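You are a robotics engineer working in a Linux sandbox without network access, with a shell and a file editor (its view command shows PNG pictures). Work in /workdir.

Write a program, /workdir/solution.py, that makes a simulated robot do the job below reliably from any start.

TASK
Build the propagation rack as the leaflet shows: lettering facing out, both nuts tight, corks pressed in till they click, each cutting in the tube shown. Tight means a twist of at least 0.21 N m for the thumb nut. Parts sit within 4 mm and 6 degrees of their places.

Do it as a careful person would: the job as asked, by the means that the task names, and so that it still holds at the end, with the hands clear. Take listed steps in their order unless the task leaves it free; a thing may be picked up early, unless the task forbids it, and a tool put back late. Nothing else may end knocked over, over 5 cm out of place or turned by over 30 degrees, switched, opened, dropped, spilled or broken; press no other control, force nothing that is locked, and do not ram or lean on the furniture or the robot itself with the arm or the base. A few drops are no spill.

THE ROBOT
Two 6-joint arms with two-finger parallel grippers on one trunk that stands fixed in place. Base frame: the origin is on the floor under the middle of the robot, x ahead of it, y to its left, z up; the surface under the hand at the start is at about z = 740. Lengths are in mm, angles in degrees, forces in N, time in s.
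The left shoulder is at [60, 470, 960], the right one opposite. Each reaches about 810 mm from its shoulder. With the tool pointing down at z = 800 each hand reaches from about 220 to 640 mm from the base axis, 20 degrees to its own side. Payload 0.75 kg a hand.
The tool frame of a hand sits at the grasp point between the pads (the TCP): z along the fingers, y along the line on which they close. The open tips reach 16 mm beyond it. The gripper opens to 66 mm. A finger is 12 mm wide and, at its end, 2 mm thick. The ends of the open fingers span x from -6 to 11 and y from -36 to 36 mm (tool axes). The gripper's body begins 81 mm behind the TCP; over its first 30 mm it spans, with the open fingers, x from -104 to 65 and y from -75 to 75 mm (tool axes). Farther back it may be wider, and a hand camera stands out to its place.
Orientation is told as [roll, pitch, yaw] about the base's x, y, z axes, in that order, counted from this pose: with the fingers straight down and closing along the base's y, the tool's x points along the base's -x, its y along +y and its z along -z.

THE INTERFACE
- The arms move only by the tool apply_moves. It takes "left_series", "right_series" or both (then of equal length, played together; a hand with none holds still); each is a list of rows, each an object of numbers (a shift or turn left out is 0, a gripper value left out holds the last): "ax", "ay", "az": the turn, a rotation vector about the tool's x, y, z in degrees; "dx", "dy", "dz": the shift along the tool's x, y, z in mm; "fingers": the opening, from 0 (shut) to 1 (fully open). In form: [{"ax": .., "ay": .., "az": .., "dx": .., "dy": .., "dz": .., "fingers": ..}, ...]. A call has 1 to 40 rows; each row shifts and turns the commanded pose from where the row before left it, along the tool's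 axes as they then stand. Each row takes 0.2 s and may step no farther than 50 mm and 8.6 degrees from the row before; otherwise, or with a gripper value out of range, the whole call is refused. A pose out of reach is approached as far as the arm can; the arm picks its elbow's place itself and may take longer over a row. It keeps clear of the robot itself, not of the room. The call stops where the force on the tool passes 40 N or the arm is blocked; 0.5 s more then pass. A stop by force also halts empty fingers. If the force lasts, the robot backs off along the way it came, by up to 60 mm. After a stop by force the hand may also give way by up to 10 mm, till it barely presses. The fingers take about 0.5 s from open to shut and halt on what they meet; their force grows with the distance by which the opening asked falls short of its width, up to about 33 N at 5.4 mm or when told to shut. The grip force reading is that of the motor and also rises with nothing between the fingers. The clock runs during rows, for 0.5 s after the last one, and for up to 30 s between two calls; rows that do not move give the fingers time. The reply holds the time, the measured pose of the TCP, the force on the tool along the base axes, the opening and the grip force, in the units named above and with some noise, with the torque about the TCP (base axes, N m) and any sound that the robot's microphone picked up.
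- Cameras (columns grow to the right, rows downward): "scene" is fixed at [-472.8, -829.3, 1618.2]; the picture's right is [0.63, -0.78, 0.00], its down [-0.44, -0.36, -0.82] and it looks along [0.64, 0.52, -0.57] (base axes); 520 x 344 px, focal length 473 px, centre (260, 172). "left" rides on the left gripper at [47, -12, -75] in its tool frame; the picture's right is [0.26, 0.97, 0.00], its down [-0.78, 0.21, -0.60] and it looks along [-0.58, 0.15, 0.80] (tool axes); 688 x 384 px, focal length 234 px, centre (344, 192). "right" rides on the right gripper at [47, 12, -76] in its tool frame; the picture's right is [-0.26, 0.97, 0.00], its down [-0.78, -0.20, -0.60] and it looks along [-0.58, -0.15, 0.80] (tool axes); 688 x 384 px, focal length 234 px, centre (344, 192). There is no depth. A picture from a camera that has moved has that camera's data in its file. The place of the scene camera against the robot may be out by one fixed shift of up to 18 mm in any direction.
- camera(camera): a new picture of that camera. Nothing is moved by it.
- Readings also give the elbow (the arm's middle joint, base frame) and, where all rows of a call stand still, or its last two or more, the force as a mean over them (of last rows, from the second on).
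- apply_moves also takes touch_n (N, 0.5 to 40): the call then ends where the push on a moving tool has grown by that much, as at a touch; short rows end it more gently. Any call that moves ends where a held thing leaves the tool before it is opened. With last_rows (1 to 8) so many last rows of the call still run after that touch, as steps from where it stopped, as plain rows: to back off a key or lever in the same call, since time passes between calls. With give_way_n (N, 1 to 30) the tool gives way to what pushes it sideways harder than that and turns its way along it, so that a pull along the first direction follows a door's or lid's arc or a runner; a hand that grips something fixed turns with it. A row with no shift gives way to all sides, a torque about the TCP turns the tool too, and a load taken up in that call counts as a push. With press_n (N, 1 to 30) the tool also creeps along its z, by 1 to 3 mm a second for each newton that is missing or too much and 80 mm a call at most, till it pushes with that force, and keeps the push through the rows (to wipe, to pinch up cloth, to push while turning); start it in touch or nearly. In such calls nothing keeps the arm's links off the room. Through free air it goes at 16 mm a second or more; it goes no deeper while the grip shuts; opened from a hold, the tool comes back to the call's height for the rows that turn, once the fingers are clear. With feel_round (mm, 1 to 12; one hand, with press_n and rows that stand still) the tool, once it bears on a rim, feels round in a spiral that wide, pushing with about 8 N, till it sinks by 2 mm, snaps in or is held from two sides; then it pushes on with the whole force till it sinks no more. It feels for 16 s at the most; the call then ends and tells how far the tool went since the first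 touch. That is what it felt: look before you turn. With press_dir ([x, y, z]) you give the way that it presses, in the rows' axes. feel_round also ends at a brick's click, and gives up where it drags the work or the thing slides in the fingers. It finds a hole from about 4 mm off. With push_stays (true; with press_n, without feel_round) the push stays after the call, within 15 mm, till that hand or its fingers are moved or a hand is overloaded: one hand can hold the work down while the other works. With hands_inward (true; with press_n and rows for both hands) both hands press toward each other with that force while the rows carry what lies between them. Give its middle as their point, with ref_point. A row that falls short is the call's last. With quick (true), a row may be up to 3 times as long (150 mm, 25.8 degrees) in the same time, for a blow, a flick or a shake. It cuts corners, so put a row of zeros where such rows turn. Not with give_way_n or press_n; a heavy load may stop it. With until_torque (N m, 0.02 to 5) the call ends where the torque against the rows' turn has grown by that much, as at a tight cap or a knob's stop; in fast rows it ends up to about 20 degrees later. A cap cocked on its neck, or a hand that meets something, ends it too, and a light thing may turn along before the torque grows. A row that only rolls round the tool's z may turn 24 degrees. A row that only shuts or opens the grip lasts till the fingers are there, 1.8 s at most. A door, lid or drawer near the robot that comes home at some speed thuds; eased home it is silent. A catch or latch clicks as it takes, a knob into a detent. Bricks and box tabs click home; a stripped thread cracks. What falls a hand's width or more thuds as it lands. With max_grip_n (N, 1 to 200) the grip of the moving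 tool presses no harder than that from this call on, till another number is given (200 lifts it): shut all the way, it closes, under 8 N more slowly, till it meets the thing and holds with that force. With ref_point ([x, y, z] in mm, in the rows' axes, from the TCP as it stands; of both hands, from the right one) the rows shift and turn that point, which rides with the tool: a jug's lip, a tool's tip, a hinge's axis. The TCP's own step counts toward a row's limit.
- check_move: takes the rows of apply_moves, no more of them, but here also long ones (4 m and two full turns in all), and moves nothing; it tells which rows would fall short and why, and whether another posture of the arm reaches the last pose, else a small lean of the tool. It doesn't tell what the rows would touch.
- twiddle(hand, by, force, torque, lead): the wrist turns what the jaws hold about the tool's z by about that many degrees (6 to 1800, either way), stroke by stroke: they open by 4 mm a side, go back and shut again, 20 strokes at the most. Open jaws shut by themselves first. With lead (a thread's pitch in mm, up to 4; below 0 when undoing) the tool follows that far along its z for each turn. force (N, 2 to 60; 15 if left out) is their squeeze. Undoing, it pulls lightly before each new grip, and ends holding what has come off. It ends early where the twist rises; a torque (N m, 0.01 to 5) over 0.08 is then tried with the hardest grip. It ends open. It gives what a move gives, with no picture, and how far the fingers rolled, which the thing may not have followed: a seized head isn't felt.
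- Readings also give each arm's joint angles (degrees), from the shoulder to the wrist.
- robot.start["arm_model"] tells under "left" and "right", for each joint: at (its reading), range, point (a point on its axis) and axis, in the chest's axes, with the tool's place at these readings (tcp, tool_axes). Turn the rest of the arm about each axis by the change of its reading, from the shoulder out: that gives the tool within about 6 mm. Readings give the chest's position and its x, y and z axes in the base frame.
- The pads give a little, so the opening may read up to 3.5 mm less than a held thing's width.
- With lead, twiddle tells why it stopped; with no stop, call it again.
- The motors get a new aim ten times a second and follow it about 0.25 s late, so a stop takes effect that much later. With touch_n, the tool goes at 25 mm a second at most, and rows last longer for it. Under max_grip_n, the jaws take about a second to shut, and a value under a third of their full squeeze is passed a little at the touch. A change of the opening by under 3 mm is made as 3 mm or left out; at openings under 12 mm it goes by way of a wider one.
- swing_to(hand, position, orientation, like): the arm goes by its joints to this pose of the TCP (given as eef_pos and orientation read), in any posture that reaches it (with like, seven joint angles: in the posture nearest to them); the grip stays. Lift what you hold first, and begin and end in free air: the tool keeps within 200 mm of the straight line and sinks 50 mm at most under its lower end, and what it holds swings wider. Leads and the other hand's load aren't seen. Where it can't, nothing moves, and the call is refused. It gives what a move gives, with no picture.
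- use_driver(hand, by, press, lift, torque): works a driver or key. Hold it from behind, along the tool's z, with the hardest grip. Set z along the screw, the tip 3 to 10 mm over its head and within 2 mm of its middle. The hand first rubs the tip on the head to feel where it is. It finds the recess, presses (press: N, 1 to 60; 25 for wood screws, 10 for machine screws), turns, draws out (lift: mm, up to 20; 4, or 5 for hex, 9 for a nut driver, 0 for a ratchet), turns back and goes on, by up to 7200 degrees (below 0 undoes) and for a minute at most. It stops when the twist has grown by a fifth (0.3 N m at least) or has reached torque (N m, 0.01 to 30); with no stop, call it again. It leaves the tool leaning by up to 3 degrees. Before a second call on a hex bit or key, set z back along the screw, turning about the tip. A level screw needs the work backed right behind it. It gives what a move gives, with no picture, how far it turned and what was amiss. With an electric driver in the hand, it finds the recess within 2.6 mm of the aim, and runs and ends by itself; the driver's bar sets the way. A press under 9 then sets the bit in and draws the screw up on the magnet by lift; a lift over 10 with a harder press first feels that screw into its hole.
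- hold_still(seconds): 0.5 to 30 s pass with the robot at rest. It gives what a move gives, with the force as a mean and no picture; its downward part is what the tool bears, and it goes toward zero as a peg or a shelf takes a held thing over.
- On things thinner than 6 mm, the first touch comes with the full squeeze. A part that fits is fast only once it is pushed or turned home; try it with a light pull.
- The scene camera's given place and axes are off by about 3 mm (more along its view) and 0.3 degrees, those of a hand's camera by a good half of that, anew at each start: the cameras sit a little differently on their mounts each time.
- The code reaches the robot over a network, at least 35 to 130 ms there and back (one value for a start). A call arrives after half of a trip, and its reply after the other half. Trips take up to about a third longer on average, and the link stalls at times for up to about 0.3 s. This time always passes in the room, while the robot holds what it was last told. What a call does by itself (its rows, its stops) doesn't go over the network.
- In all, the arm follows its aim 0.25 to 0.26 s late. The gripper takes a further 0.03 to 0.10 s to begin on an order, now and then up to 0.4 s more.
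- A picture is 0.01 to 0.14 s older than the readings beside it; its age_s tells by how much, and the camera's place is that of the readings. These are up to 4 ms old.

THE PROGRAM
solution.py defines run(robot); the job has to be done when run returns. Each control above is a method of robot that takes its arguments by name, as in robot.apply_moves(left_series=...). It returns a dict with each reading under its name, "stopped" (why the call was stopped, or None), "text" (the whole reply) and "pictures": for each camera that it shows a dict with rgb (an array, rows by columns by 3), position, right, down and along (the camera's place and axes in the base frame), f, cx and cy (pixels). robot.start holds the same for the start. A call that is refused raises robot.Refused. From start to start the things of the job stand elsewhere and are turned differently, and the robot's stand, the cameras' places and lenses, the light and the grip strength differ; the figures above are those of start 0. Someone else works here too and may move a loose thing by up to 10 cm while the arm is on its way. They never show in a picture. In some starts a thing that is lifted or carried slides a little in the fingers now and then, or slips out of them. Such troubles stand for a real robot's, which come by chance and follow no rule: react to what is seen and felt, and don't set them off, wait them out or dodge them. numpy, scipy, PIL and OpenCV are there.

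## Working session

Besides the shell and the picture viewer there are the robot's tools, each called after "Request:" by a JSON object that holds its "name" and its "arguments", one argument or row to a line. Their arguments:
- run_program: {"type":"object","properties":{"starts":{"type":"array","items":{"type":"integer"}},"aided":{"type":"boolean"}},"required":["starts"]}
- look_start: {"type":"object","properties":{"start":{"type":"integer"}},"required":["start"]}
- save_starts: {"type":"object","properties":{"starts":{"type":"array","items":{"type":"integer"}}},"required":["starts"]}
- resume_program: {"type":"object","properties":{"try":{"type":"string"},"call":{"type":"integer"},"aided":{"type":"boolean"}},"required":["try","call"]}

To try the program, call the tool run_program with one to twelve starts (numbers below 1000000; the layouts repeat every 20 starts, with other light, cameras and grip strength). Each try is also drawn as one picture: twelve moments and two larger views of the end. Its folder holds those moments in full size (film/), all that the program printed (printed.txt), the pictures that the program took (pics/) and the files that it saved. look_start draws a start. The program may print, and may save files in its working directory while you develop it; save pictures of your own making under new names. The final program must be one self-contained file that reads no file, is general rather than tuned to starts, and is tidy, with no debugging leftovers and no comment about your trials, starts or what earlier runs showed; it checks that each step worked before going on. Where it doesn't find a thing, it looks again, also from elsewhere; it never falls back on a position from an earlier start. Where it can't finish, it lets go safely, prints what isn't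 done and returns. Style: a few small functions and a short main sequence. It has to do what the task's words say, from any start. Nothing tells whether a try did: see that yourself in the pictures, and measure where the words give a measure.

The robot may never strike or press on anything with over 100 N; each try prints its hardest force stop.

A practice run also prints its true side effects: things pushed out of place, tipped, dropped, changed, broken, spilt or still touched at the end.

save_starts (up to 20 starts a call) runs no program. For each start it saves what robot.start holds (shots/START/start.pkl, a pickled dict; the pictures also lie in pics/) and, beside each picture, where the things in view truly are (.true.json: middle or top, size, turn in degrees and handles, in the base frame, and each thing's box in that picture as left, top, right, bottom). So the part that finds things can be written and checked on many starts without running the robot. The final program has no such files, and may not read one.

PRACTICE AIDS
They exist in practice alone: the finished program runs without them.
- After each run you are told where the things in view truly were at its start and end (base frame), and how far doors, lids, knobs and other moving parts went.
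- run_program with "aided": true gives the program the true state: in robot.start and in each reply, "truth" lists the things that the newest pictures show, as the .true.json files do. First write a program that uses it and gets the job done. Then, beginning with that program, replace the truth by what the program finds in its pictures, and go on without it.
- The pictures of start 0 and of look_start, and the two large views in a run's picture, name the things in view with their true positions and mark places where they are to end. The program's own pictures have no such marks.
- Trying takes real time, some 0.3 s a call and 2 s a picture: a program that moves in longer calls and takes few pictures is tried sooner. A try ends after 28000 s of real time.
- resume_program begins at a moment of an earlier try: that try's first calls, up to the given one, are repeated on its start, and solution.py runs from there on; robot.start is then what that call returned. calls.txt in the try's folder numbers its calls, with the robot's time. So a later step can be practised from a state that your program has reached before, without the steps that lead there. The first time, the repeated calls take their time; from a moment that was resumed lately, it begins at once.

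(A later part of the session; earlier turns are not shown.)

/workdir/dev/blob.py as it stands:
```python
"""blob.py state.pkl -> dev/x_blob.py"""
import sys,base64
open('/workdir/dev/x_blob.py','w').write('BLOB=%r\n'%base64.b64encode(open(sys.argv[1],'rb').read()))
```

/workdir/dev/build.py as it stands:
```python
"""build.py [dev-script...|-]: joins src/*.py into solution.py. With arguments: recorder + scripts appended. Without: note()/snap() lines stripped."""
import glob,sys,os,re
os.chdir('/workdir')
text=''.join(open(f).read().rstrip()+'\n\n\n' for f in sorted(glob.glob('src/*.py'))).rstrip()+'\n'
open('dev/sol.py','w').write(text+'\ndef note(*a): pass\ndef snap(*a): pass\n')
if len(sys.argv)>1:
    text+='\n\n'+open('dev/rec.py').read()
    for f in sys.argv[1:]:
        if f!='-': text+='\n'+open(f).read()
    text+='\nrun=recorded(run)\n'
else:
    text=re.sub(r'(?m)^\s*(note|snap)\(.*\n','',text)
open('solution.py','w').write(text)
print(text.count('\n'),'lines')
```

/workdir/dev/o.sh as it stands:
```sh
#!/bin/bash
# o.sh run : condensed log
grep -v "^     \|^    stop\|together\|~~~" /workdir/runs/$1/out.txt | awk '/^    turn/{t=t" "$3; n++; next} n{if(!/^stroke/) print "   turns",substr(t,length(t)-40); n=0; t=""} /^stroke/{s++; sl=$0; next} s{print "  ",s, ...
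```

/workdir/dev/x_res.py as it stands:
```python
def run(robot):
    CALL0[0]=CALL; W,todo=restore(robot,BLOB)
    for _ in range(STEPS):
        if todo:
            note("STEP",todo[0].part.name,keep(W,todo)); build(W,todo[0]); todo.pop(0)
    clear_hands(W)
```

Request:
{"name": "run_program", "arguments": {
  "starts": [21,23]
}}

```text
start 21: the program ran to its end; ended at 839 s after 471 calls; force stops 0; side effects: none; picture: runs/033_start21/film.png
truly, at the start (base frame, mm): rack base middle [444.0, -90.0, 753.0], turned -90.0 degrees; rack rail middle [320.0, -103.0, 746.0], turned -91.0 degrees; name plate middle [335.0, 255.0, 770.0], turned -90.0 degrees; rack upright middle [495.0, 305.0, 798.0], turned -90.0 degrees; rack upright middle [495.0, 205.0, 798.0], turned -90.0 degrees; rooting tube middle [370.0, -316.0, 804.0], turned -90.0 degrees; green cutting middle [351.0, -282.0, 786.0], turned 156.0 degrees; rooting tube middle [370.0, -372.0, 804.0], turned -90.0 degrees; pink cutting middle [490.0, -316.0, 845.0], turned -90.0 degrees; rooting tube middle [370.0, -428.0, 804.0], turned -90.0 degrees; white cutting middle [490.0, -484.0, 845.0], turned -90.0 degrees; rooting tube middle [370.0, -484.0, 804.0], turned -90.0 degrees; purple cutting middle [490.0, -372.0, 845.0], turned -90.0 degrees; thumb nut middle [438.0, 300.0, 757.0], turned -90.0 degrees; thumb nut middle [438.0, 210.0, 757.0], turned -90.0 degrees; bored cork middle [385.0, 336.0, 760.0], turned -90.0 degrees
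truly, at the end (base frame, mm): rack base middle [444.0, -90.0, 753.0], turned -90.0 degrees; rack rail middle [348.0, 474.0, 762.0], turned 160.0 degrees; name plate middle [408.0, -90.0, 772.0], turned -89.0 degrees; rack upright middle [468.0, 394.0, 762.0], turned 150.0 degrees; rack upright middle [457.0, -235.0, 800.0], turned 91.0 degrees; rooting tube middle [370.0, -316.0, 804.0], turned -90.0 degrees; green cutting middle [351.0, -281.0, 786.0], turned 157.0 degrees; rooting tube middle [370.0, -372.0, 804.0], turned -90.0 degrees; pink cutting middle [490.0, -316.0, 845.0], turned -90.0 degrees; rooting tube middle [370.0, -428.0, 804.0], turned -90.0 degrees; white cutting middle [490.0, -484.0, 845.0], turned -90.0 degrees; rooting tube middle [370.0, -484.0, 804.0], turned -90.0 degrees; purple cutting middle [490.0, -372.0, 845.0], turned -90.0 degrees; thumb nut middle [492.0, 440.0, 760.0], turned -17.0 degrees; thumb nut middle [438.0, 209.0, 757.0], turned -90.0 degrees; bored cork middle [385.0, 281.0, 760.0], turned -90.0 degrees
Stopped, as the thumb nut does not go in. Not done: thumb nut, thumb nut, tube, tube, tube, tube, cork, cork, cork, cork, green cutting, pink cutting, white cutting, purple cutting.

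start 23: the program ran to its end; ended at 4734 s after 2631 calls; force stops 0; side effects: none; picture: runs/033_start23/film.png
truly, at the start (base frame, mm): rack base middle [458.0, -40.0, 753.0], turned -84.0 degrees; rack rail middle [320.0, -35.0, 746.0], turned -94.0 degrees; name plate middle [335.0, 305.0, 770.0], turned -90.0 degrees; rack upright middle [589.0, 387.0, 748.0], turned -5.0 degrees; rack upright middle [495.0, 255.0, 798.0], turned -90.0 degrees; rooting tube middle [330.0, -279.0, 804.0], turned -86.0 degrees; green cutting middle [458.0, -381.0, 845.0], turned -86.0 degrees; rooting tube middle [334.0, -335.0, 804.0], turned -86.0 degrees; pink cutting middle [449.0, -270.0, 845.0], turned -86.0 degrees; rooting tube middle [338.0, -391.0, 804.0], turned -86.0 degrees; white cutting middle [462.0, -437.0, 845.0], turned -86.0 degrees; rooting tube middle [343.0, -447.0, 804.0], turned -86.0 degrees; purple cutting middle [453.0, -326.0, 845.0], turned -86.0 degrees; thumb nut middle [438.0, 350.0, 757.0], turned -90.0 degrees; thumb nut middle [438.0, 260.0, 757.0], turned -90.0 degrees; bored cork middle [385.0, 386.0, 760.0], turned -90.0 degrees
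truly, at the end (base frame, mm): rack base middle [458.0, -40.0, 753.0], turned -84.0 degrees; rack rail middle [471.0, -39.0, 833.0], turned -84.0 degrees; name plate middle [423.0, -43.0, 772.0], turned -84.0 degrees; rack upright middle [455.0, 106.0, 800.0], turned 94.0 degrees; rack upright middle [485.0, -183.0, 800.0], turned 94.0 degrees; rooting tube middle [462.0, 51.0, 806.0], turned 42.0 degrees; green cutting middle [499.0, 52.0, 852.0], turned -88.0 degrees; rooting tube middle [468.0, -9.0, 806.0], turned 18.0 degrees; pink cutting middle [505.0, -6.0, 851.0], turned -85.0 degrees; rooting tube middle [474.0, -69.0, 806.0], turned 49.0 degrees; white cutting middle [462.0, -437.0, 845.0], turned -85.0 degrees; rooting tube middle [479.0, -128.0, 806.0], turned -145.0 degrees; purple cutting middle [453.0, -326.0, 845.0], turned -85.0 degrees; thumb nut middle [455.0, 106.0, 847.0], turned -113.0 degrees; thumb nut middle [485.0, -183.0, 847.0], turned 98.0 degrees; bored cork middle [463.0, 51.0, 862.0], turned -10.0 degrees
Stopped, as the pink cutting is nowhere to be seen. Not done: pink cutting, white cutting, purple cutting.
```

```bash
cd /workdir; dev/o.sh 033_start21 200 | grep -v "^fit" | head -120
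```

```text
lettering 0.0 [0.08 0.04 0.28]
leaves [[0.   0.   0.   0.8 ]
 [0.9  0.01 0.   0.  ]
 [0.17 0.06 0.93 0.13]
 [0.01 0.9  0.   0.  ]]
leaves [[0.21 0.   0.   0.  ]
 [0.   0.9  0.   0.01]
 [0.29 0.17 0.93 0.06]
 [0.   0.01 0.   0.9 ]]
FOUND 
   base [445. -97. 754.] 0 0.40
   parts tray [440. 249. 748.] 0 0.34
   plant tray [ 415. -407.  762.] 0 0.39
   name plate [340. 250. 769.] 1 0.73
   upright [500. 298. 793.] 0 0.69
   upright [499. 198. 793.] 1 0.69
   rail [ 320. -109.  746.] 0 0.39
   thumb nut [443. 294. 756.] 0 0.43
   thumb nut [442. 203. 756.] 0 0.41
   tube [ 368. -323.  803.] 0 0.62
   tube [ 367. -379.  803.] 1 0.55
   tube [ 367. -434.  803.] 1 0.47
   tube [ 366. -491.  803.] 1 0.39
   cork [390. 330. 758.] 0 0.64
   cork [389. 276. 759.] 0 0.64
   cork [389. 222. 758.] 0 0.67
   cork [346. 164. 758.] 0 0.43
   green cutting [ 489. -342.  866.] 177 0.30
   pink cutting [ 456. -323.  842.] 4 0.64
   white cutting [ 454. -491.  842.] 4 0.53
   purple cutting [ 455. -379.  842.] 4 0.62
STEP name plate state 1 call 91 t 151
  plan name plate 3.24 inf
take name plate left lean 30.06 width 5.0
  shut [ 0.74 -0.29 -0.44 -0.58 -0.63  0.12] 3.7
  worked 1.25 2
  on rack name plate [-0.01 -0.11 -0.06  0.16 -0.    0.29]
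STEP upright state 2 call 130 t 219
  plan upright inf 2.62
take upright left lean 14.24 width 44.0
  shut [-0.94  2.25 -1.36 -0.63 -0.39 -0.1 ] 42.8
  down [ 1.57 -2.37  1.04 -0.53 -0.35 -0.41]
  plan upright 1.36 inf
take upright right lean 15.17 width 44.0
  shut [ 0.34 -1.24 -1.45 -0.2  -0.29  0.1 ] 42.8
  worked 0.47 2
  on rack upright [ 0.34 -0.27 -0.14  0.26 -0.24  0.15]
STEP upright state 3 call 196 t 355
  plan upright 1.28 inf
take upright left lean 14.73 width 44.0
  shut [-0.36 -1.17  0.75  0.24  0.2   0.25] 42.8
  worked 1.28 2
  on rack upright [-0.45  0.26 -0.28 -0.26  0.69  0.37]
STEP rail state 4 call 236 t 423
  plan rail 1.85 inf
take rail right lean 0.25 width 44.0
  shut [-1.16 -0.36 -1.25  0.1   0.11 -0.15] 43.2
  worked -0.04 2
  on rack rail [ 0.45  0.47  0.05  0.01 -0.11  0.11]
STEP thumb nut state 5 call 280 t 505
  plan thumb nut 2.11 inf
TROUBLE thumb nut the thumb nut is not where it was
  plan thumb nut 2.11 inf
take thumb nut left lean 9.94 width 30.0
  shut [-0.81 -0.1  -2.12 -0.08  0.27  0.03] 28.9
  slid? [ 0.01 -0.01 -0.39  0.11 -1.85  0.02] 0.58
  worked -0.21 0
   turns  0.16
TROUBLE thumb nut the left arm cannot reach there
  plan thumb nut 1.95 inf
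take thumb nut left lean 9.64 width 30.0
  shut [ 1.17  0.02  0.52  0.13  0.37 -0.04] 28.9
  slid? [-0.26  0.12  0.53 -0.24 -0.58  0.04] 0.61
  worked 14.22 4
TROUBLE thumb nut the thumb nut does not go in
  plan thumb nut 0.28 inf
  slid? [ 0.16 -0.06 -0.31 -0.15  0.7   0.03] 0.53
  worked 13.46 4
TROUBLE thumb nut the thumb nut does not go in
  plan thumb nut 0.28 inf
  worked 12.95 4
TROUBLE thumb nut the thumb nut does not go in
  plan thumb nut 0.33 inf
  slid? [ 0.1  -0.01 -0.14  0.16  0.51 -0.03] 0.56
TROUBLE thumb nut the base is not where it was
  plan thumb nut 0.63 inf
  slid? [-0.01  0.08  0.04 -0.16  0.01  0.03] 0.61
  worked 11.08 4
TROUBLE thumb nut the thumb nut does not go in
  plan thumb nut 1.41 inf
  worked 11.08 4
TROUBLE thumb nut the thumb nut does not go in
  slid? [  1.37   0.31  -1.36   0.05 -16.61  -0.02] 0.32
  down [ 2.35  6.3   9.66 -0.76 -0.47  0.1 ]
cpu 43.6 calls 471
```

View /workdir/runs/033_start21/film.png

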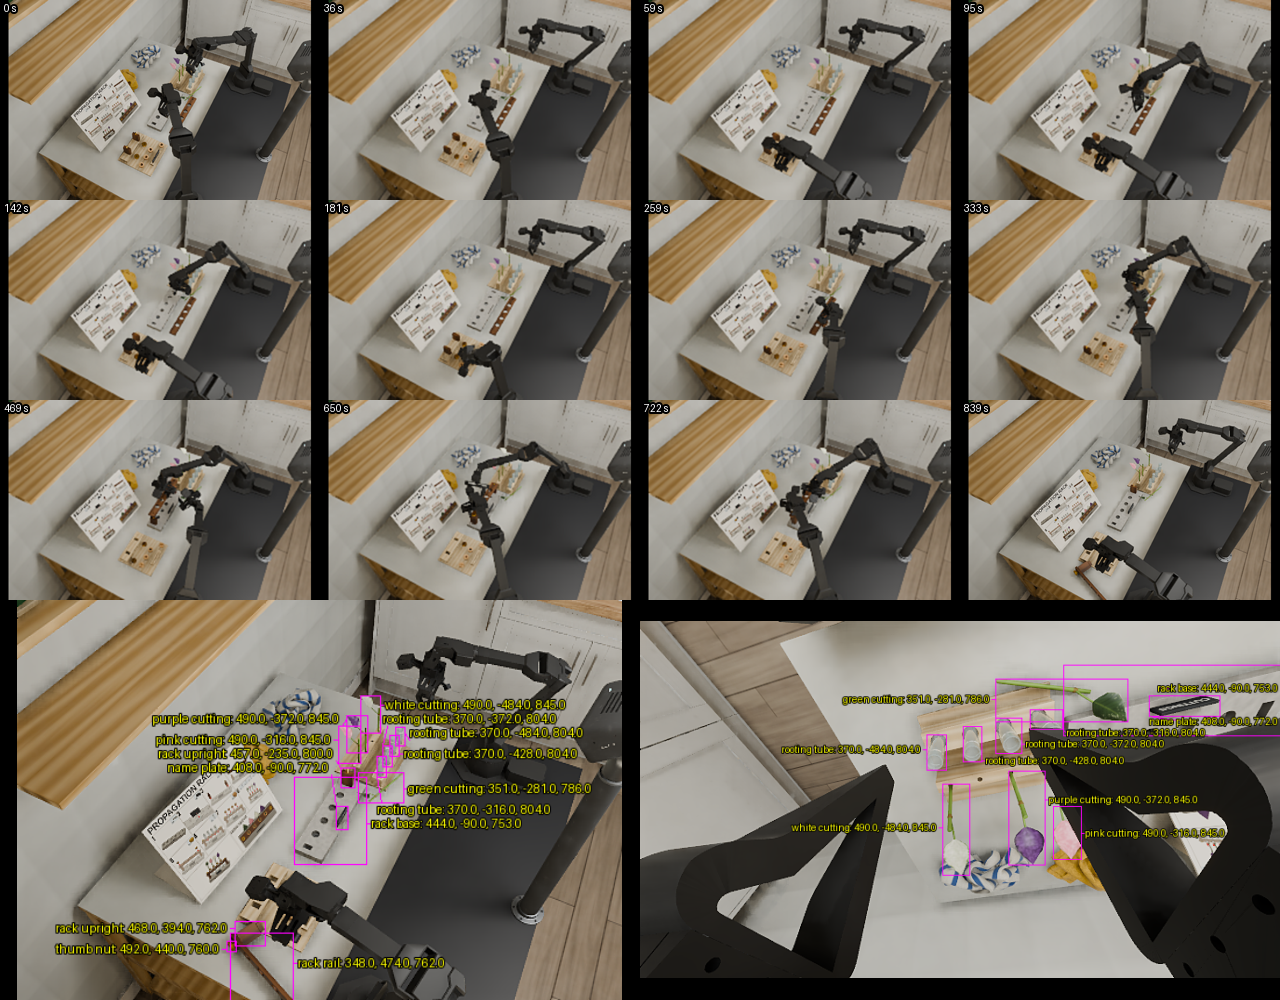

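```bash
cd /workdir; for r in 033_start21 033_start23; do ls -l --time-style=full-iso runs/$r runs/$r/snap | awk '{print $7,$9}' | sed 's/\.[0-9]* / /' | sed -n '2,9p;22,24p' | tr '\n' ';'; echo; ls runs/$r/pics | wc -l; done; dev/o.sh 033_start23 160 | grep -v "^fit" | sed -n '30,230p' | grep -v "^  shut\|^  plan\|^ \["
```

```text
 ;00:00:00 calls.txt;06:05:22 film;00:00:00 film.png;06:05:04 out.txt;06:04:19 pics;06:04:00 printed.txt;06:05:04 rec.pkl;05:51:08 003_up_name_plate.png;05:51:42 004_seated_name_plate.png;05:52:00 005_take_upright.png;
196
 ;00:00:00 calls.txt;07:11:59 film;00:00:00 film.png;07:10:40 out.txt;07:10:28 pics;07:10:33 printed.txt;07:10:40 rec.pkl;05:56:30 state_4.pkl;05:57:42 state_5.pkl;06:05:32 state_6.pkl;
950
take name plate left lean 15.37 width 5.0
  worked 17.51 14
TROUBLE name plate the name plate does not go in
  worked 16.98 14
TROUBLE name plate the name plate does not go in
  worked 1.53 2
  on rack name plate [ 0.23  0.36 -0.96 -0.16 -0.08  0.16]
STEP upright state 2 call 180 t 263
take upright left lean 0.93 width 16.0
  down [-0.03 -0.7   1.05  0.31  0.48 -0.25]
take upright right lean 14.94 width 44.0
  worked 0.73 2
  on rack upright [ 0.28 -0.37 -0.16 -0.05 -0.01  0.59]
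STEP upright state 3 call 248 t 396
take upright left lean 0.39 width 44.0
take upright right lean 74.89 width 44.0
  worked 0.87 2
  on rack upright [-0.22  0.57 -0.26 -0.1  -0.02  0.26]
STEP rail state 4 call 304 t 500
take rail right lean 9.91 width 44.0
  worked 0.06 2
  on rack rail [ 0.51 -0.25  0.03  0.    0.03 -0.12]
STEP thumb nut state 5 call 345 t 572
take thumb nut left lean 0.16 width 30.0
  slid? [ 2.06 -0.27 -1.99 -0.05 -1.76  0.01] 0.44
  worked -0.27 2
   turns  0.19
  on rack thumb nut [ 0.07 -0.05 -0.41 -0.11  0.17  4.34]
  on rack thumb nut [-0.23  0.2  -0.43 -0.24  0.2   4.34]
   turns  0.12 0.15 0.13 0.17 0.16
   1 strokes, last stroke 328 lean 0.0 height 5.58 28.2
  on rack thumb nut [-0.28  0.04 -1.23 -0.17  0.19  4.34]
   turns  0.11 0.1 0.18 0.1 0.14
   1 strokes, last stroke 328 lean 0.0 height 4.77 28.8
  on rack thumb nut [-0.46  0.03 -2.13 -0.18  0.17  4.34]
   turns  0.13 0.18 0.16 0.09 0.14
   1 strokes, last stroke 328 lean 0.0 height 3.87 29.1
  on rack thumb nut [-0.61 -0.02 -3.01 -0.19  0.12  4.34]
   turns 14 0.13 0.14 0.16 0.11 0.1 0.15 0.11 0.11
   1 strokes, last stroke 328 lean 0.0 height 2.99 29.1
  on rack thumb nut [-0.63  0.   -4.1  -0.18  0.13  4.34]
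   turns 1 0.15 0.14 0.13 0.14 0.13 0.16 0.17 0.12
   1 strokes, last stroke 328 lean 0.0 height 1.91 28.8
  on rack thumb nut [-0.87  0.05 -4.99 -0.23  0.05  4.34]
   turns 16 0.15 0.13 0.18 0.18 0.2 0.18 0.19 0.15
   1 strokes, last stroke 328 lean 0.0 height 1.01 28.2
  on rack thumb nut [-1.11  0.31 -5.96 -0.28 -0.02  4.34]
   turns  0.1 0.11 0.12 0.34 0.36 0.48
   1 strokes, last stroke 328 lean 0.0 height 0.05 28.8
STEP thumb nut state 6 call 545 t 958
take thumb nut left lean 0.11 width 30.0
  down [ 0.15 -0.55 -0.12  0.31  0.09 -0.05]
take thumb nut right lean 10.25 width 30.0
  worked 0.26 0
   turns  0.06
  on rack thumb nut [ 0.51  0.01 -0.14  0.13  0.07  0.89]
  on rack thumb nut [-0.13  0.3   0.14  0.07  0.19  0.89]
   turns  0.12 0.11
   1 strokes, last stroke 108 lean 12.0 height 6.14 29.1
  on rack thumb nut [ 1.34  0.16 -0.36  0.11  0.32  0.89]
   turns  0.16 0.13
   1 strokes, last stroke 108 lean 12.0 height 5.62 28.5
  on rack thumb nut [ 0.99  0.14 -0.49  0.1   0.28  0.89]
   turns  0.12 0.14
   1 strokes, last stroke 108 lean 12.0 height 5.5 29.1
  on rack thumb nut [ 1.12  0.04 -0.82  0.09  0.23  0.89]
   turns  0.1 0.11
   1 strokes, last stroke 108 lean 12.0 height 5.16 28.8
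  on rack thumb nut [ 1.23  0.12 -1.18  0.07  0.17  0.89]
   turns  0.17 0.17
   1 strokes, last stroke 108 lean 12.0 height 4.8 28.8
  on rack thumb nut [ 1.57 -0.2  -1.5   0.14  0.26  0.89]
   turns  0.15 0.18
   1 strokes, last stroke 108 lean 12.0 height 4.47 29.1
  on rack thumb nut [ 1.61 -0.15 -1.76  0.16  0.3   0.89]
   turns  0.13 0.15
   1 strokes, last stroke 104 lean 12.0 height 4.2 28.2
  on rack thumb nut [ 1.49 -0.15 -1.99  0.12  0.3   0.89]
   turns  0.13 0.14
   1 strokes, last stroke 104 lean 12.0 height 3.98 28.8
  on rack thumb nut [ 1.28 -0.26 -2.24  0.13  0.26  0.89]
   turns  0.15 0.16
   1 strokes, last stroke 104 lean 12.0 height 3.74 29.1
  on rack thumb nut [ 1.52 -0.23 -2.62  0.14  0.37  0.89]
   turns  0.17 0.13
   1 strokes, last stroke 104 lean 12.0 height 3.35 28.5
  on rack thumb nut [ 1.43 -0.27 -2.83  0.14  0.38  0.89]
   turns  0.12 0.18 0.12 0.13 0.14 0.14 0.12
   1 strokes, last stroke 104 lean 12.0 height 3.13 28.8
  on rack thumb nut [ 1.46 -0.38 -3.19  0.17  0.38  0.89]
   turns  0.17 0.19 0.13 0.14 0.08 0.08
   1 strokes, last stroke 100 lean 12.0 height 2.78 29.1
  on rack thumb nut [ 1.62 -0.37 -3.51  0.17  0.4   0.89]
   turns  0.13 0.15 0.14 0.13 0.13 0.14
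   1 strokes, last stroke 100 lean 12.0 height 2.44 29.1
  on rack thumb nut [ 1.76 -0.47 -3.79  0.22  0.46  0.89]
   turns  0.12 0.11 0.14 0.12 0.13 0.1
   1 strokes, last stroke 100 lean 12.0 height 2.16 28.8
  on rack thumb nut [ 1.75 -0.28 -3.87  0.12  0.38  0.89]
   turns  0.14 0.15 0.2 0.12 0.17 0.14
   1 strokes, last stroke 100 lean 12.0 height 2.08 28.2
  on rack thumb nut [ 2.09 -0.49 -4.35  0.12  0.43  0.89]
   turns  0.09 0.11 0.16 0.12 0.15 0.12
   1 strokes, last stroke 100 lean 12.0 height 1.59 28.5
  on rack thumb nut [ 1.76  0.03 -4.31 -0.17  0.27  0.89]
   turns  0.19 0.2 0.18 0.18 0.15 0.16 0.16
   1 strokes, last stroke 112 lean 20.0 height 1.63 28.8
  on rack thumb nut [ 2.14 -0.32 -4.99  0.04  0.34  0.89]
   turns  0.14 0.16 0.12 0.12 0.11 0.06 0.06
   1 strokes, last stroke 108 lean 20.0 height 0.94 28.5
  on rack thumb nut [ 1.86 -0.02 -5.04 -0.15  0.22  0.89]
   turns  0.12 0.15 0.13 0.09 0.11 0.08 0.12
   1 strokes, last stroke 108 lean 20.0 height 0.9 29.1
  on rack thumb nut [ 1.92 -0.   -5.4  -0.17  0.25  0.89]
   turns  0.09 0.15 0.11 0.12 0.12 0.08 0.09
   1 strokes, last stroke 108 lean 20.0 height 0.54 28.2
  on rack thumb nut [ 2.04 -0.35 -5.86 -0.15  0.35  0.89]
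   turns  0.15 0.17 0.12 0.11 0.06 0.05 0.02
   1 strokes, last stroke 104 lean 20.0 height 0.06 28.8
  on rack thumb nut [ 2.04 -0.64 -6.16  0.01  0.39  0.89]
   turns  0.33 0.37 0.39
   1 strokes, last stroke 104 lean 20.0 height -0.25 29.1
STEP tube state 7 call 924 t 1609
take tube right lean 30.11 width 25.0
  worked 73.05 0
  worked 2.89 14
  on rack tube [ 0.3  -0.09 -0.51  0.06  0.51 -2.68]
STEP tube state 8 call 986 t 1720
take tube right lean 29.88 width 25.0
  worked 74.22 0
  worked 1.27 2
  on rack tube [ 0.14 -0.14 -0.43  0.15  0.16 -0.26]
STEP tube state 9 call 1038 t 1813
take tube right lean 14.19 width 25.0
  worked 72.76 0
  worked 1.3 2
  on rack tube [ 0.19 -0.13  0.07  0.24  0.28 -0.18]
STEP tube state 10 call 1087 t 1907
take tube right lean 15.03 width 25.0
  worked 73.56 0
  worked 0.53 2
  on rack tube [-0.06  0.21  0.12 -0.46 -0.02  0.43]
STEP cork state 11 call 1136 t 1997
take cork left lean 44.96 width 30.0
  worked 0.54 2
  on rack cork [ 0.7  -0.07  0.12  0.   -0.05 -0.78]
  on rack cork [ 0.8  -0.17  0.49  0.03 -0.12 -0.77]
   push 25.0 [ 5.6  4.6 19.9] -3.21
STEP cork state 12 call 1194 t 2099
take cork left lean 30.26 width 30.0
  slid? [ 0.4  -0.12 -0.7  -0.11  0.52  0.07] 0.55
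  worked -0.89 2
  on rack cork [-0.12  0.4  -0.07  0.1   0.15  0.14]
  on rack cork [0.   0.28 0.16 0.27 0.19 0.14]
   push 39.0 [ 1.6  1.3 24.3] -2.69
STEP cork state 13 call 1256 t 2216
take cork left lean 30.38 width 30.0
  slid? [-0.01  0.03 -0.12 -0.11 -0.51 -0.07] 0.58
  worked 0.02 2
  on rack cork [0.65 0.77 0.5  0.17 0.12 0.03]
  on rack cork [1.76 0.15 0.51 0.19 0.1  0.03]
   push 28.5 [ 6.2  4.4 17.9] -1.93
STEP cork state 14 call 1317 t 2320
take cork left lean 15.4 width 30.0
  slid? [ 0.02 -0.01 -0.22  0.06 -0.85  0.02] 0.59
  worked 0.18 2
```

```bash
cd /workdir; ls; wc -l src/*.py; cat dev/o.sh; cat dev/res.sh; dev/o.sh 033_start23 | tail -150
```

```text
dev
pics
runs
shots
solution.py
src
start0
up.py
v
   96 src/00_head.py
   91 src/10_solids.py
  116 src/15_shapes.py
  209 src/20_arm.py
  148 src/30_calib.py
  157 src/40_fit.py
  122 src/45_world.py
  189 src/50_find.py
   50 src/55_survey.py
  113 src/56_all.py
  181 src/60_plan.py
  127 src/70_handle.py
  108 src/80_build.py
   86 src/85_nuts.py
   26 src/86_corks.py
  107 src/90_main.py
 1926 total
#!/bin/bash
# o.sh run : condensed log
grep -v "^     \|^    stop\|together\|~~~" /workdir/runs/$1/out.txt | awk '/^    turn/{t=t" "$3; n++; next} n{if(!/^stroke/) print "   turns",substr(t,length(t)-40); n=0; t=""} /^stroke/{s++; sl=$0; next} s{print "  ",s,"strokes, last",sl; s=0} /^   push/{l=$0; next} l{print l; l=""} {print}' | cut -c1-${2:-250}
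#!/bin/bash
# res.sh RUN STATE [STEPS]: builds a resume from that state; prints the call number
cd /workdir; R=$(ls -d runs/$1*); C=$(grep -a "^STEP.* state $2 call" $R/out.txt | sed 's/.* call \([0-9]*\).*/\1/')
python3 dev/blob.py $R/state_$2.pkl; echo "CALL=$C; STEPS=${3:-99}" >> dev/x_blob.py; python3 dev/build.py dev/x_blob.py dev/x_res.py; echo $R call $C
fit pink cutting [ 422.35 -381.73  842.35] 3.51 0.02 202.39 [0.02]
fit pink cutting [ 363.88 -228.61  858.63] 170.28 0.1 37.14 [0.11]
fit pink cutting [ 364.85 -229.52  897.8 ] 170.22 0.11 47.01 [0.09]
fit pink cutting [ 322.95 -105.34  822.24] 89.97 0.02 28.53 [0.02]
fit pink cutting [ 322.71 -129.31  825.07] 89.99 0.02 26.69 [0.02]
fit pink cutting [275.22 -88.07 834.43] 89.86 0.16 31.29 [0.16]
fit pink cutting [ 274.86 -127.06  837.58] 89.87 0.06 36.97 [0.06]
fit pink cutting [ 318.66 -225.41  908.91] 178.37 0.05 38.64 [0.06]
fit pink cutting [ 317.15 -220.13  914.81] 178.34 0.11 19.19 [0.12]
fit pink cutting [ 412.88 -270.39  842.6 ] 3.09 0.13 269.25 [0.13]
fit pink cutting [ 424.14 -381.46  841.45] 3.74 0.1 184.28 [0.11]
fit pink cutting [726.5  380.94 776.85] 133.1 0.14 66.81 [0.12]
fit pink cutting [670.59 381.03 824.46] 46.8 0.1 188.05 [0.1]
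fit pink cutting [ 432.94 -339.31  915.5 ] 2.12 0.15 245.18 [0.16]
fit pink cutting [ 432.6  -336.03  953.02] 177.7 0.12 223.01 [0.11]
fit pink cutting [ 389.86 -388.27  922.01] 1.38 0.2 231.53 [0.2]
fit pink cutting [ 390.33 -382.28  892.02] 177.64 0.15 288.25 [0.16]
fit pink cutting [ 396.93 -308.93  920.33] 1.04 0.13 284.49 [0.13]
fit pink cutting [ 401.97 -311.46  886.34] 177.57 0.15 339.73 [0.15]
fit pink cutting [ 414.18 -269.61  843.29] 3.52 0.11 388.18 [0.11]
fit pink cutting [ 422.02 -381.85  843.87] 2.53 0.04 249.88 [0.04]
fit pink cutting [ 405.84 -402.99  879.36] 179.38 0.14 234.53 [0.14]
fit pink cutting [ 405.35 -406.3   932.04] 179.93 0.15 194.27 [0.15]
fit pink cutting [ 688.49 -702.05  768.48] 75.39 0.06 48.67 [0.05]
fit pink cutting [ 690.31 -697.6   769.77] 75.49 0.04 46.99 [0.06]
fit pink cutting [ 698.74 -677.02  794.62] 79.65 0.06 55.44 [0.06]
fit pink cutting [ 710.5  -690.22  791.1 ] 79.68 0.05 50.9 [0.05]
fit pink cutting [ 760.06 -814.88  768.86] 89.25 0.03 72.79 [0.03]
fit pink cutting [ 761.87 -824.    769.14] 89.18 0.03 68.46 [0.03]
TROUBLE pink cutting the pink cutting is nowhere to be seen
fit pink cutting [ 412.45 -269.97  842.15] 3.31 0.09 253.67 [0.09]
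fit pink cutting [ 424.63 -381.96  840.79] 3.38 0.11 225.95 [0.11]
fit pink cutting [336.29 410.28 898.52] 1.07 0.18 44.61 [0.18]
fit pink cutting [332.78 406.81 910.38] 178.96 0.25 12.78 [0.24]
fit pink cutting [697.16 382.47 814.96] 39.95 0.11 112.88 [0.13]
fit pink cutting [683.68 382.72 823.17] 40.15 0.07 132.23 [0.06]
fit pink cutting [339.21 388.18 916.69] 0.66 0.2 26.12 [0.24]
fit pink cutting [335.53 384.4  901.88] 178.95 0.15 37.41 [0.13]
fit pink cutting [328.48 373.29 896.86] 179.13 0.02 12.65 [0.04]
fit pink cutting [330.01 373.89 896.04] 179.15 0.04 12.22 [0.04]
fit pink cutting [ 413.91 -268.96  843.05] 3.29 0.02 297.27 [0.02]
fit pink cutting [ 418.28 -380.31  841.72] 3.57 0.08 242.03 [0.07]
fit pink cutting [352.02 719.59 776.68] 86.87 0.06 25.53 [0.06]
fit pink cutting [356.31 681.74 778.53] 92.58 0.13 43.05 [0.13]
fit pink cutting [868.13 331.05 779.18] 90.82 0.06 20.59 [0.05]
fit pink cutting [894.35 330.49 776.06] 89.18 0.05 23.79 [0.05]
fit pink cutting [ 739.28 -712.61  843.95] 80.55 0.07 51.49 [0.07]
fit pink cutting [ 722.53 -695.34  843.23] 99.54 0.06 58.32 [0.07]
fit pink cutting [ 726.14 -790.16  799.03] 85.14 0.01 117.06 [0.01]
fit pink cutting [ 724.46 -799.21  798.87] 85.09 0.04 96.22 [0.04]
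TROUBLE pink cutting the pink cutting is nowhere to be seen
fit pink cutting [ 413.47 -271.75  842.66] 3.39 0.16 346.64 [0.15]
fit pink cutting [ 421.18 -382.06  843.48] 3.55 0.03 276.09 [0.03]
fit pink cutting [740.63 392.86 796.39] 53.26 0.01 7.13 [0.01]
fit pink cutting [731.34 389.34 803.3 ] 53.28 0.05 37.59 [0.06]
fit pink cutting [ 761.83 -658.67  913.27] 2.0 0.07 168.08 [0.06]
fit pink cutting [ 767.7  -661.6   882.88] 177.92 0.06 165.41 [0.06]
fit pink cutting [ 753.2  -644.75  889.74] 1.25 0.08 170.31 [0.08]
fit pink cutting [ 753.02 -645.85  895.25] 178.61 0.06 167.59 [0.06]
fit pink cutting [ 733.39 -632.79  900.27] 0.51 0.08 176.62 [0.07]
fit pink cutting [ 738.72 -632.44  908.58] 179.42 0.05 168.56 [0.05]
fit pink cutting [ 407.12 -271.06  843.63] 3.04 0.19 196.99 [0.21]
fit pink cutting [ 414.65 -384.19  843.96] 3.16 0.07 266.56 [0.07]
fit pink cutting [ 387.84 -289.16  923.07] 3.94 0.2 239.63 [0.2]
fit pink cutting [ 389.46 -285.6   934.78] 176.06 0.17 189.76 [0.18]
fit pink cutting [ 414.62 -423.67  885.02] 178.39 0.2 237.17 [0.18]
fit pink cutting [ 426.27 -436.55  879.43] 176.44 0.37 268.27 [0.36]
fit pink cutting [ 414.04 -420.19  889.8 ] 177.8 0.17 246.48 [0.17]
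fit pink cutting [ 422.84 -432.24  881.75] 176.46 0.28 247.42 [0.33]
fit pink cutting [364.91 652.93 780.17] 88.92 0.07 85.69 [0.07]
fit pink cutting [362.34 593.14 783.88] 89.12 0.06 126.1 [0.06]
leaves [[0.   0.   0.01]
 [0.64 0.93 0.06]
 [0.   0.   0.92]]
fit pink cutting [ 429.18 -439.88  879.38] 176.75 0.44 267.35 [0.43]
fit pink cutting [ 410.59 -270.46  843.08] 3.13 0.28 33.56 [0.28]
fit pink cutting [ 425.1  -380.82  842.31] 4.22 0.07 186.69 [0.07]
fit pink cutting [ 399.83 -244.31  817.65] 172.3 0.31 25.53 [0.17]
fit pink cutting [ 405.82 -246.36  877.56] 172.2 0.15 43.1 [0.15]
fit pink cutting [ 554.24 -275.69  815.56] 118.36 0.03 82.53 [0.03]
fit pink cutting [ 507.36 -295.73  848.87] 61.62 0.04 102.2 [0.04]
fit pink cutting [ 399.98 -164.91  844.67] 91.03 0.13 12.66 [0.13]
fit pink cutting [ 400.63 -191.89  844.07] 91.08 0.17 14.73 [0.17]
fit pink cutting [ 456.73 -249.76  921.89] 4.0 0.14 85.32 [0.14]
fit pink cutting [ 455.91 -248.09  918.51] 175.89 0.13 62.06 [0.13]
TROUBLE pink cutting the pink cutting is nowhere to be seen
fit pink cutting [ 413.93 -269.77  843.83] 3.41 0.19 242.96 [0.13]
fit pink cutting [ 423.37 -381.15  842.03] 3.65 0.11 192.13 [0.11]
fit pink cutting [388.93 691.9  749.55] 90.84 0.06 107.61 [0.05]
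fit pink cutting [383.81 700.44 752.7 ] 90.41 0.09 84.37 [0.09]
fit pink cutting [306.2  516.24 935.57] 0.15 0.15 36.88 [0.15]
fit pink cutting [304.14 515.25 924.01] 179.88 0.12 48.24 [0.11]
fit pink cutting [303.92 544.39 923.31] 178.37 0.08 58.27 [0.09]
fit pink cutting [302.5  537.62 923.11] 178.36 0.11 58.79 [0.12]
fit pink cutting [367.22 675.07 762.64] 90.94 0.04 109.27 [0.05]
fit pink cutting [368.76 707.82 765.6 ] 90.74 0.06 96.46 [0.08]
fit pink cutting [ 415.7  -268.66  842.77] 3.23 0.12 199.02 [0.12]
fit pink cutting [ 424.38 -382.02  841.24] 3.14 0.06 242.56 [0.07]
fit pink cutting [509.58 675.13 747.01] 90.93 0.06 94.61 [0.06]
fit pink cutting [510.8  700.06 750.94] 91.26 0.13 51.5 [0.14]
fit pink cutting [ 428.3  -427.87  906.12] 1.91 0.28 188.44 [0.29]
fit pink cutting [ 429.91 -429.78  916.35] 178.09 0.21 157.05 [0.21]
fit pink cutting [588.95 611.72 869.28] 174.51 0.17 37.62 [0.17]
fit pink cutting [588.03 614.12 911.48] 174.54 0.33 9.23 [0.38]
fit pink cutting [ 426.44 -255.48  924.59] 8.34 0.05 161.17 [0.05]
fit pink cutting [ 427.68 -264.28  894.55] 171.79 0.07 209.03 [0.06]
TROUBLE pink cutting the pink cutting is nowhere to be seen
fit pink cutting [ 413.7  -268.79  843.39] 3.25 0.02 267.96 [0.02]
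fit pink cutting [ 421.82 -382.    842.91] 2.81 0.03 206.62 [0.03]
fit pink cutting [689.58 206.54 777.92] 125.48 0.13 67.43 [0.13]
fit pink cutting [642.56 217.31 814.12] 125.01 0.09 134.66 [0.1]
fit pink cutting [855.52 385.41 741.26] 90.15 0.03 34.04 [0.03]
fit pink cutting [809.88 384.59 746.63] 89.83 0.02 21.97 [0.03]
fit pink cutting [ 404.57 -317.09  906.74] 178.65 0.08 352.08 [0.09]
fit pink cutting [ 406.07 -319.61  880.4 ] 177.97 0.11 381.94 [0.11]
fit pink cutting [659.17 384.85 830.38] 56.57 0.06 153.45 [0.06]
fit pink cutting [654.59 378.54 833.29] 123.33 0.07 160.65 [0.07]
fit pink cutting [ 406.84 -271.24  844.22] 3.25 0.11 289.6 [0.11]
fit pink cutting [ 420.59 -382.24  845.19] 2.35 0.03 265.19 [0.04]
fit pink cutting [879.58 349.96 782.74] 90.54 0.03 63.01 [0.03]
fit pink cutting [845.91 344.62 782.81] 89.4 0.02 61.33 [0.02]
fit pink cutting [718.75 368.   804.26] 77.0 0.12 73.35 [0.12]
fit pink cutting [743.94 363.07 794.31] 77.41 0.12 49.73 [0.12]
fit pink cutting [ 440.54 -460.23  880.84] 172.4 0.12 269.04 [0.12]
fit pink cutting [ 442.35 -458.04  843.23] 7.68 0.16 226.21 [0.16]
fit pink cutting [ 412.56 -419.56  904.85] 175.91 0.16 292.7 [0.15]
fit pink cutting [ 419.22 -427.86  880.19] 175.35 0.29 294.93 [0.29]
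TROUBLE pink cutting the pink cutting is nowhere to be seen
fit pink cutting [ 414.15 -269.51  843.56] 3.28 0.18 261.62 [0.18]
fit pink cutting [ 423.39 -381.74  843.92] 3.08 0.14 252.09 [0.14]
fit pink cutting [ 409.72 -409.7   920.42] 2.84 0.12 295.9 [0.11]
fit pink cutting [ 410.65 -413.58  905.08] 177.02 0.1 307.51 [0.11]
fit pink cutting [ 720.12 -711.08  797.96] 71.59 0.14 47.44 [0.13]
fit pink cutting [ 707.47 -689.9   807.96] 108.41 0.14 57.53 [0.15]
fit pink cutting [ 742.42 -768.13  935.89] 179.76 0.05 73.13 [0.05]
fit pink cutting [ 742.44 -766.81  911.87] 179.84 0.06 74.23 [0.06]
fit pink cutting [ 726.12 -735.39  905.75] 1.27 0.11 74.03 [0.12]
fit pink cutting [ 724.95 -736.99  917.12] 178.74 0.12 69.03 [0.1]
fit pink cutting [ 409.33 -270.5   841.64] 3.47 0.1 306.77 [0.09]
fit pink cutting [ 427.45 -380.98  841.7 ] 3.63 0.09 235.78 [0.08]
fit pink cutting [404.07 708.31 752.71] 87.93 0.1 34.3 [0.1]
fit pink cutting [399.6  706.79 755.35] 92.57 0.11 25.2 [0.11]
fit pink cutting [ 435.79 -450.14  893.72] 177.44 0.2 276.97 [0.2]
fit pink cutting [ 437.07 -451.39  907.2 ] 3.09 0.21 279.79 [0.21]
fit pink cutting [753.38 338.87 788.26] 75.21 0.0 5.64 [0.]
fit pink cutting [707.02 367.9  804.16] 74.97 0.1 91.14 [0.09]
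fit pink cutting [393.47 652.7  763.34] 90.28 0.07 53.27 [0.07]
fit pink cutting [389.16 590.93 768.34] 90.13 0.09 108.05 [0.05]
TROUBLE pink cutting the pink cutting is nowhere to be seen
cpu 228.6 calls 2631
```

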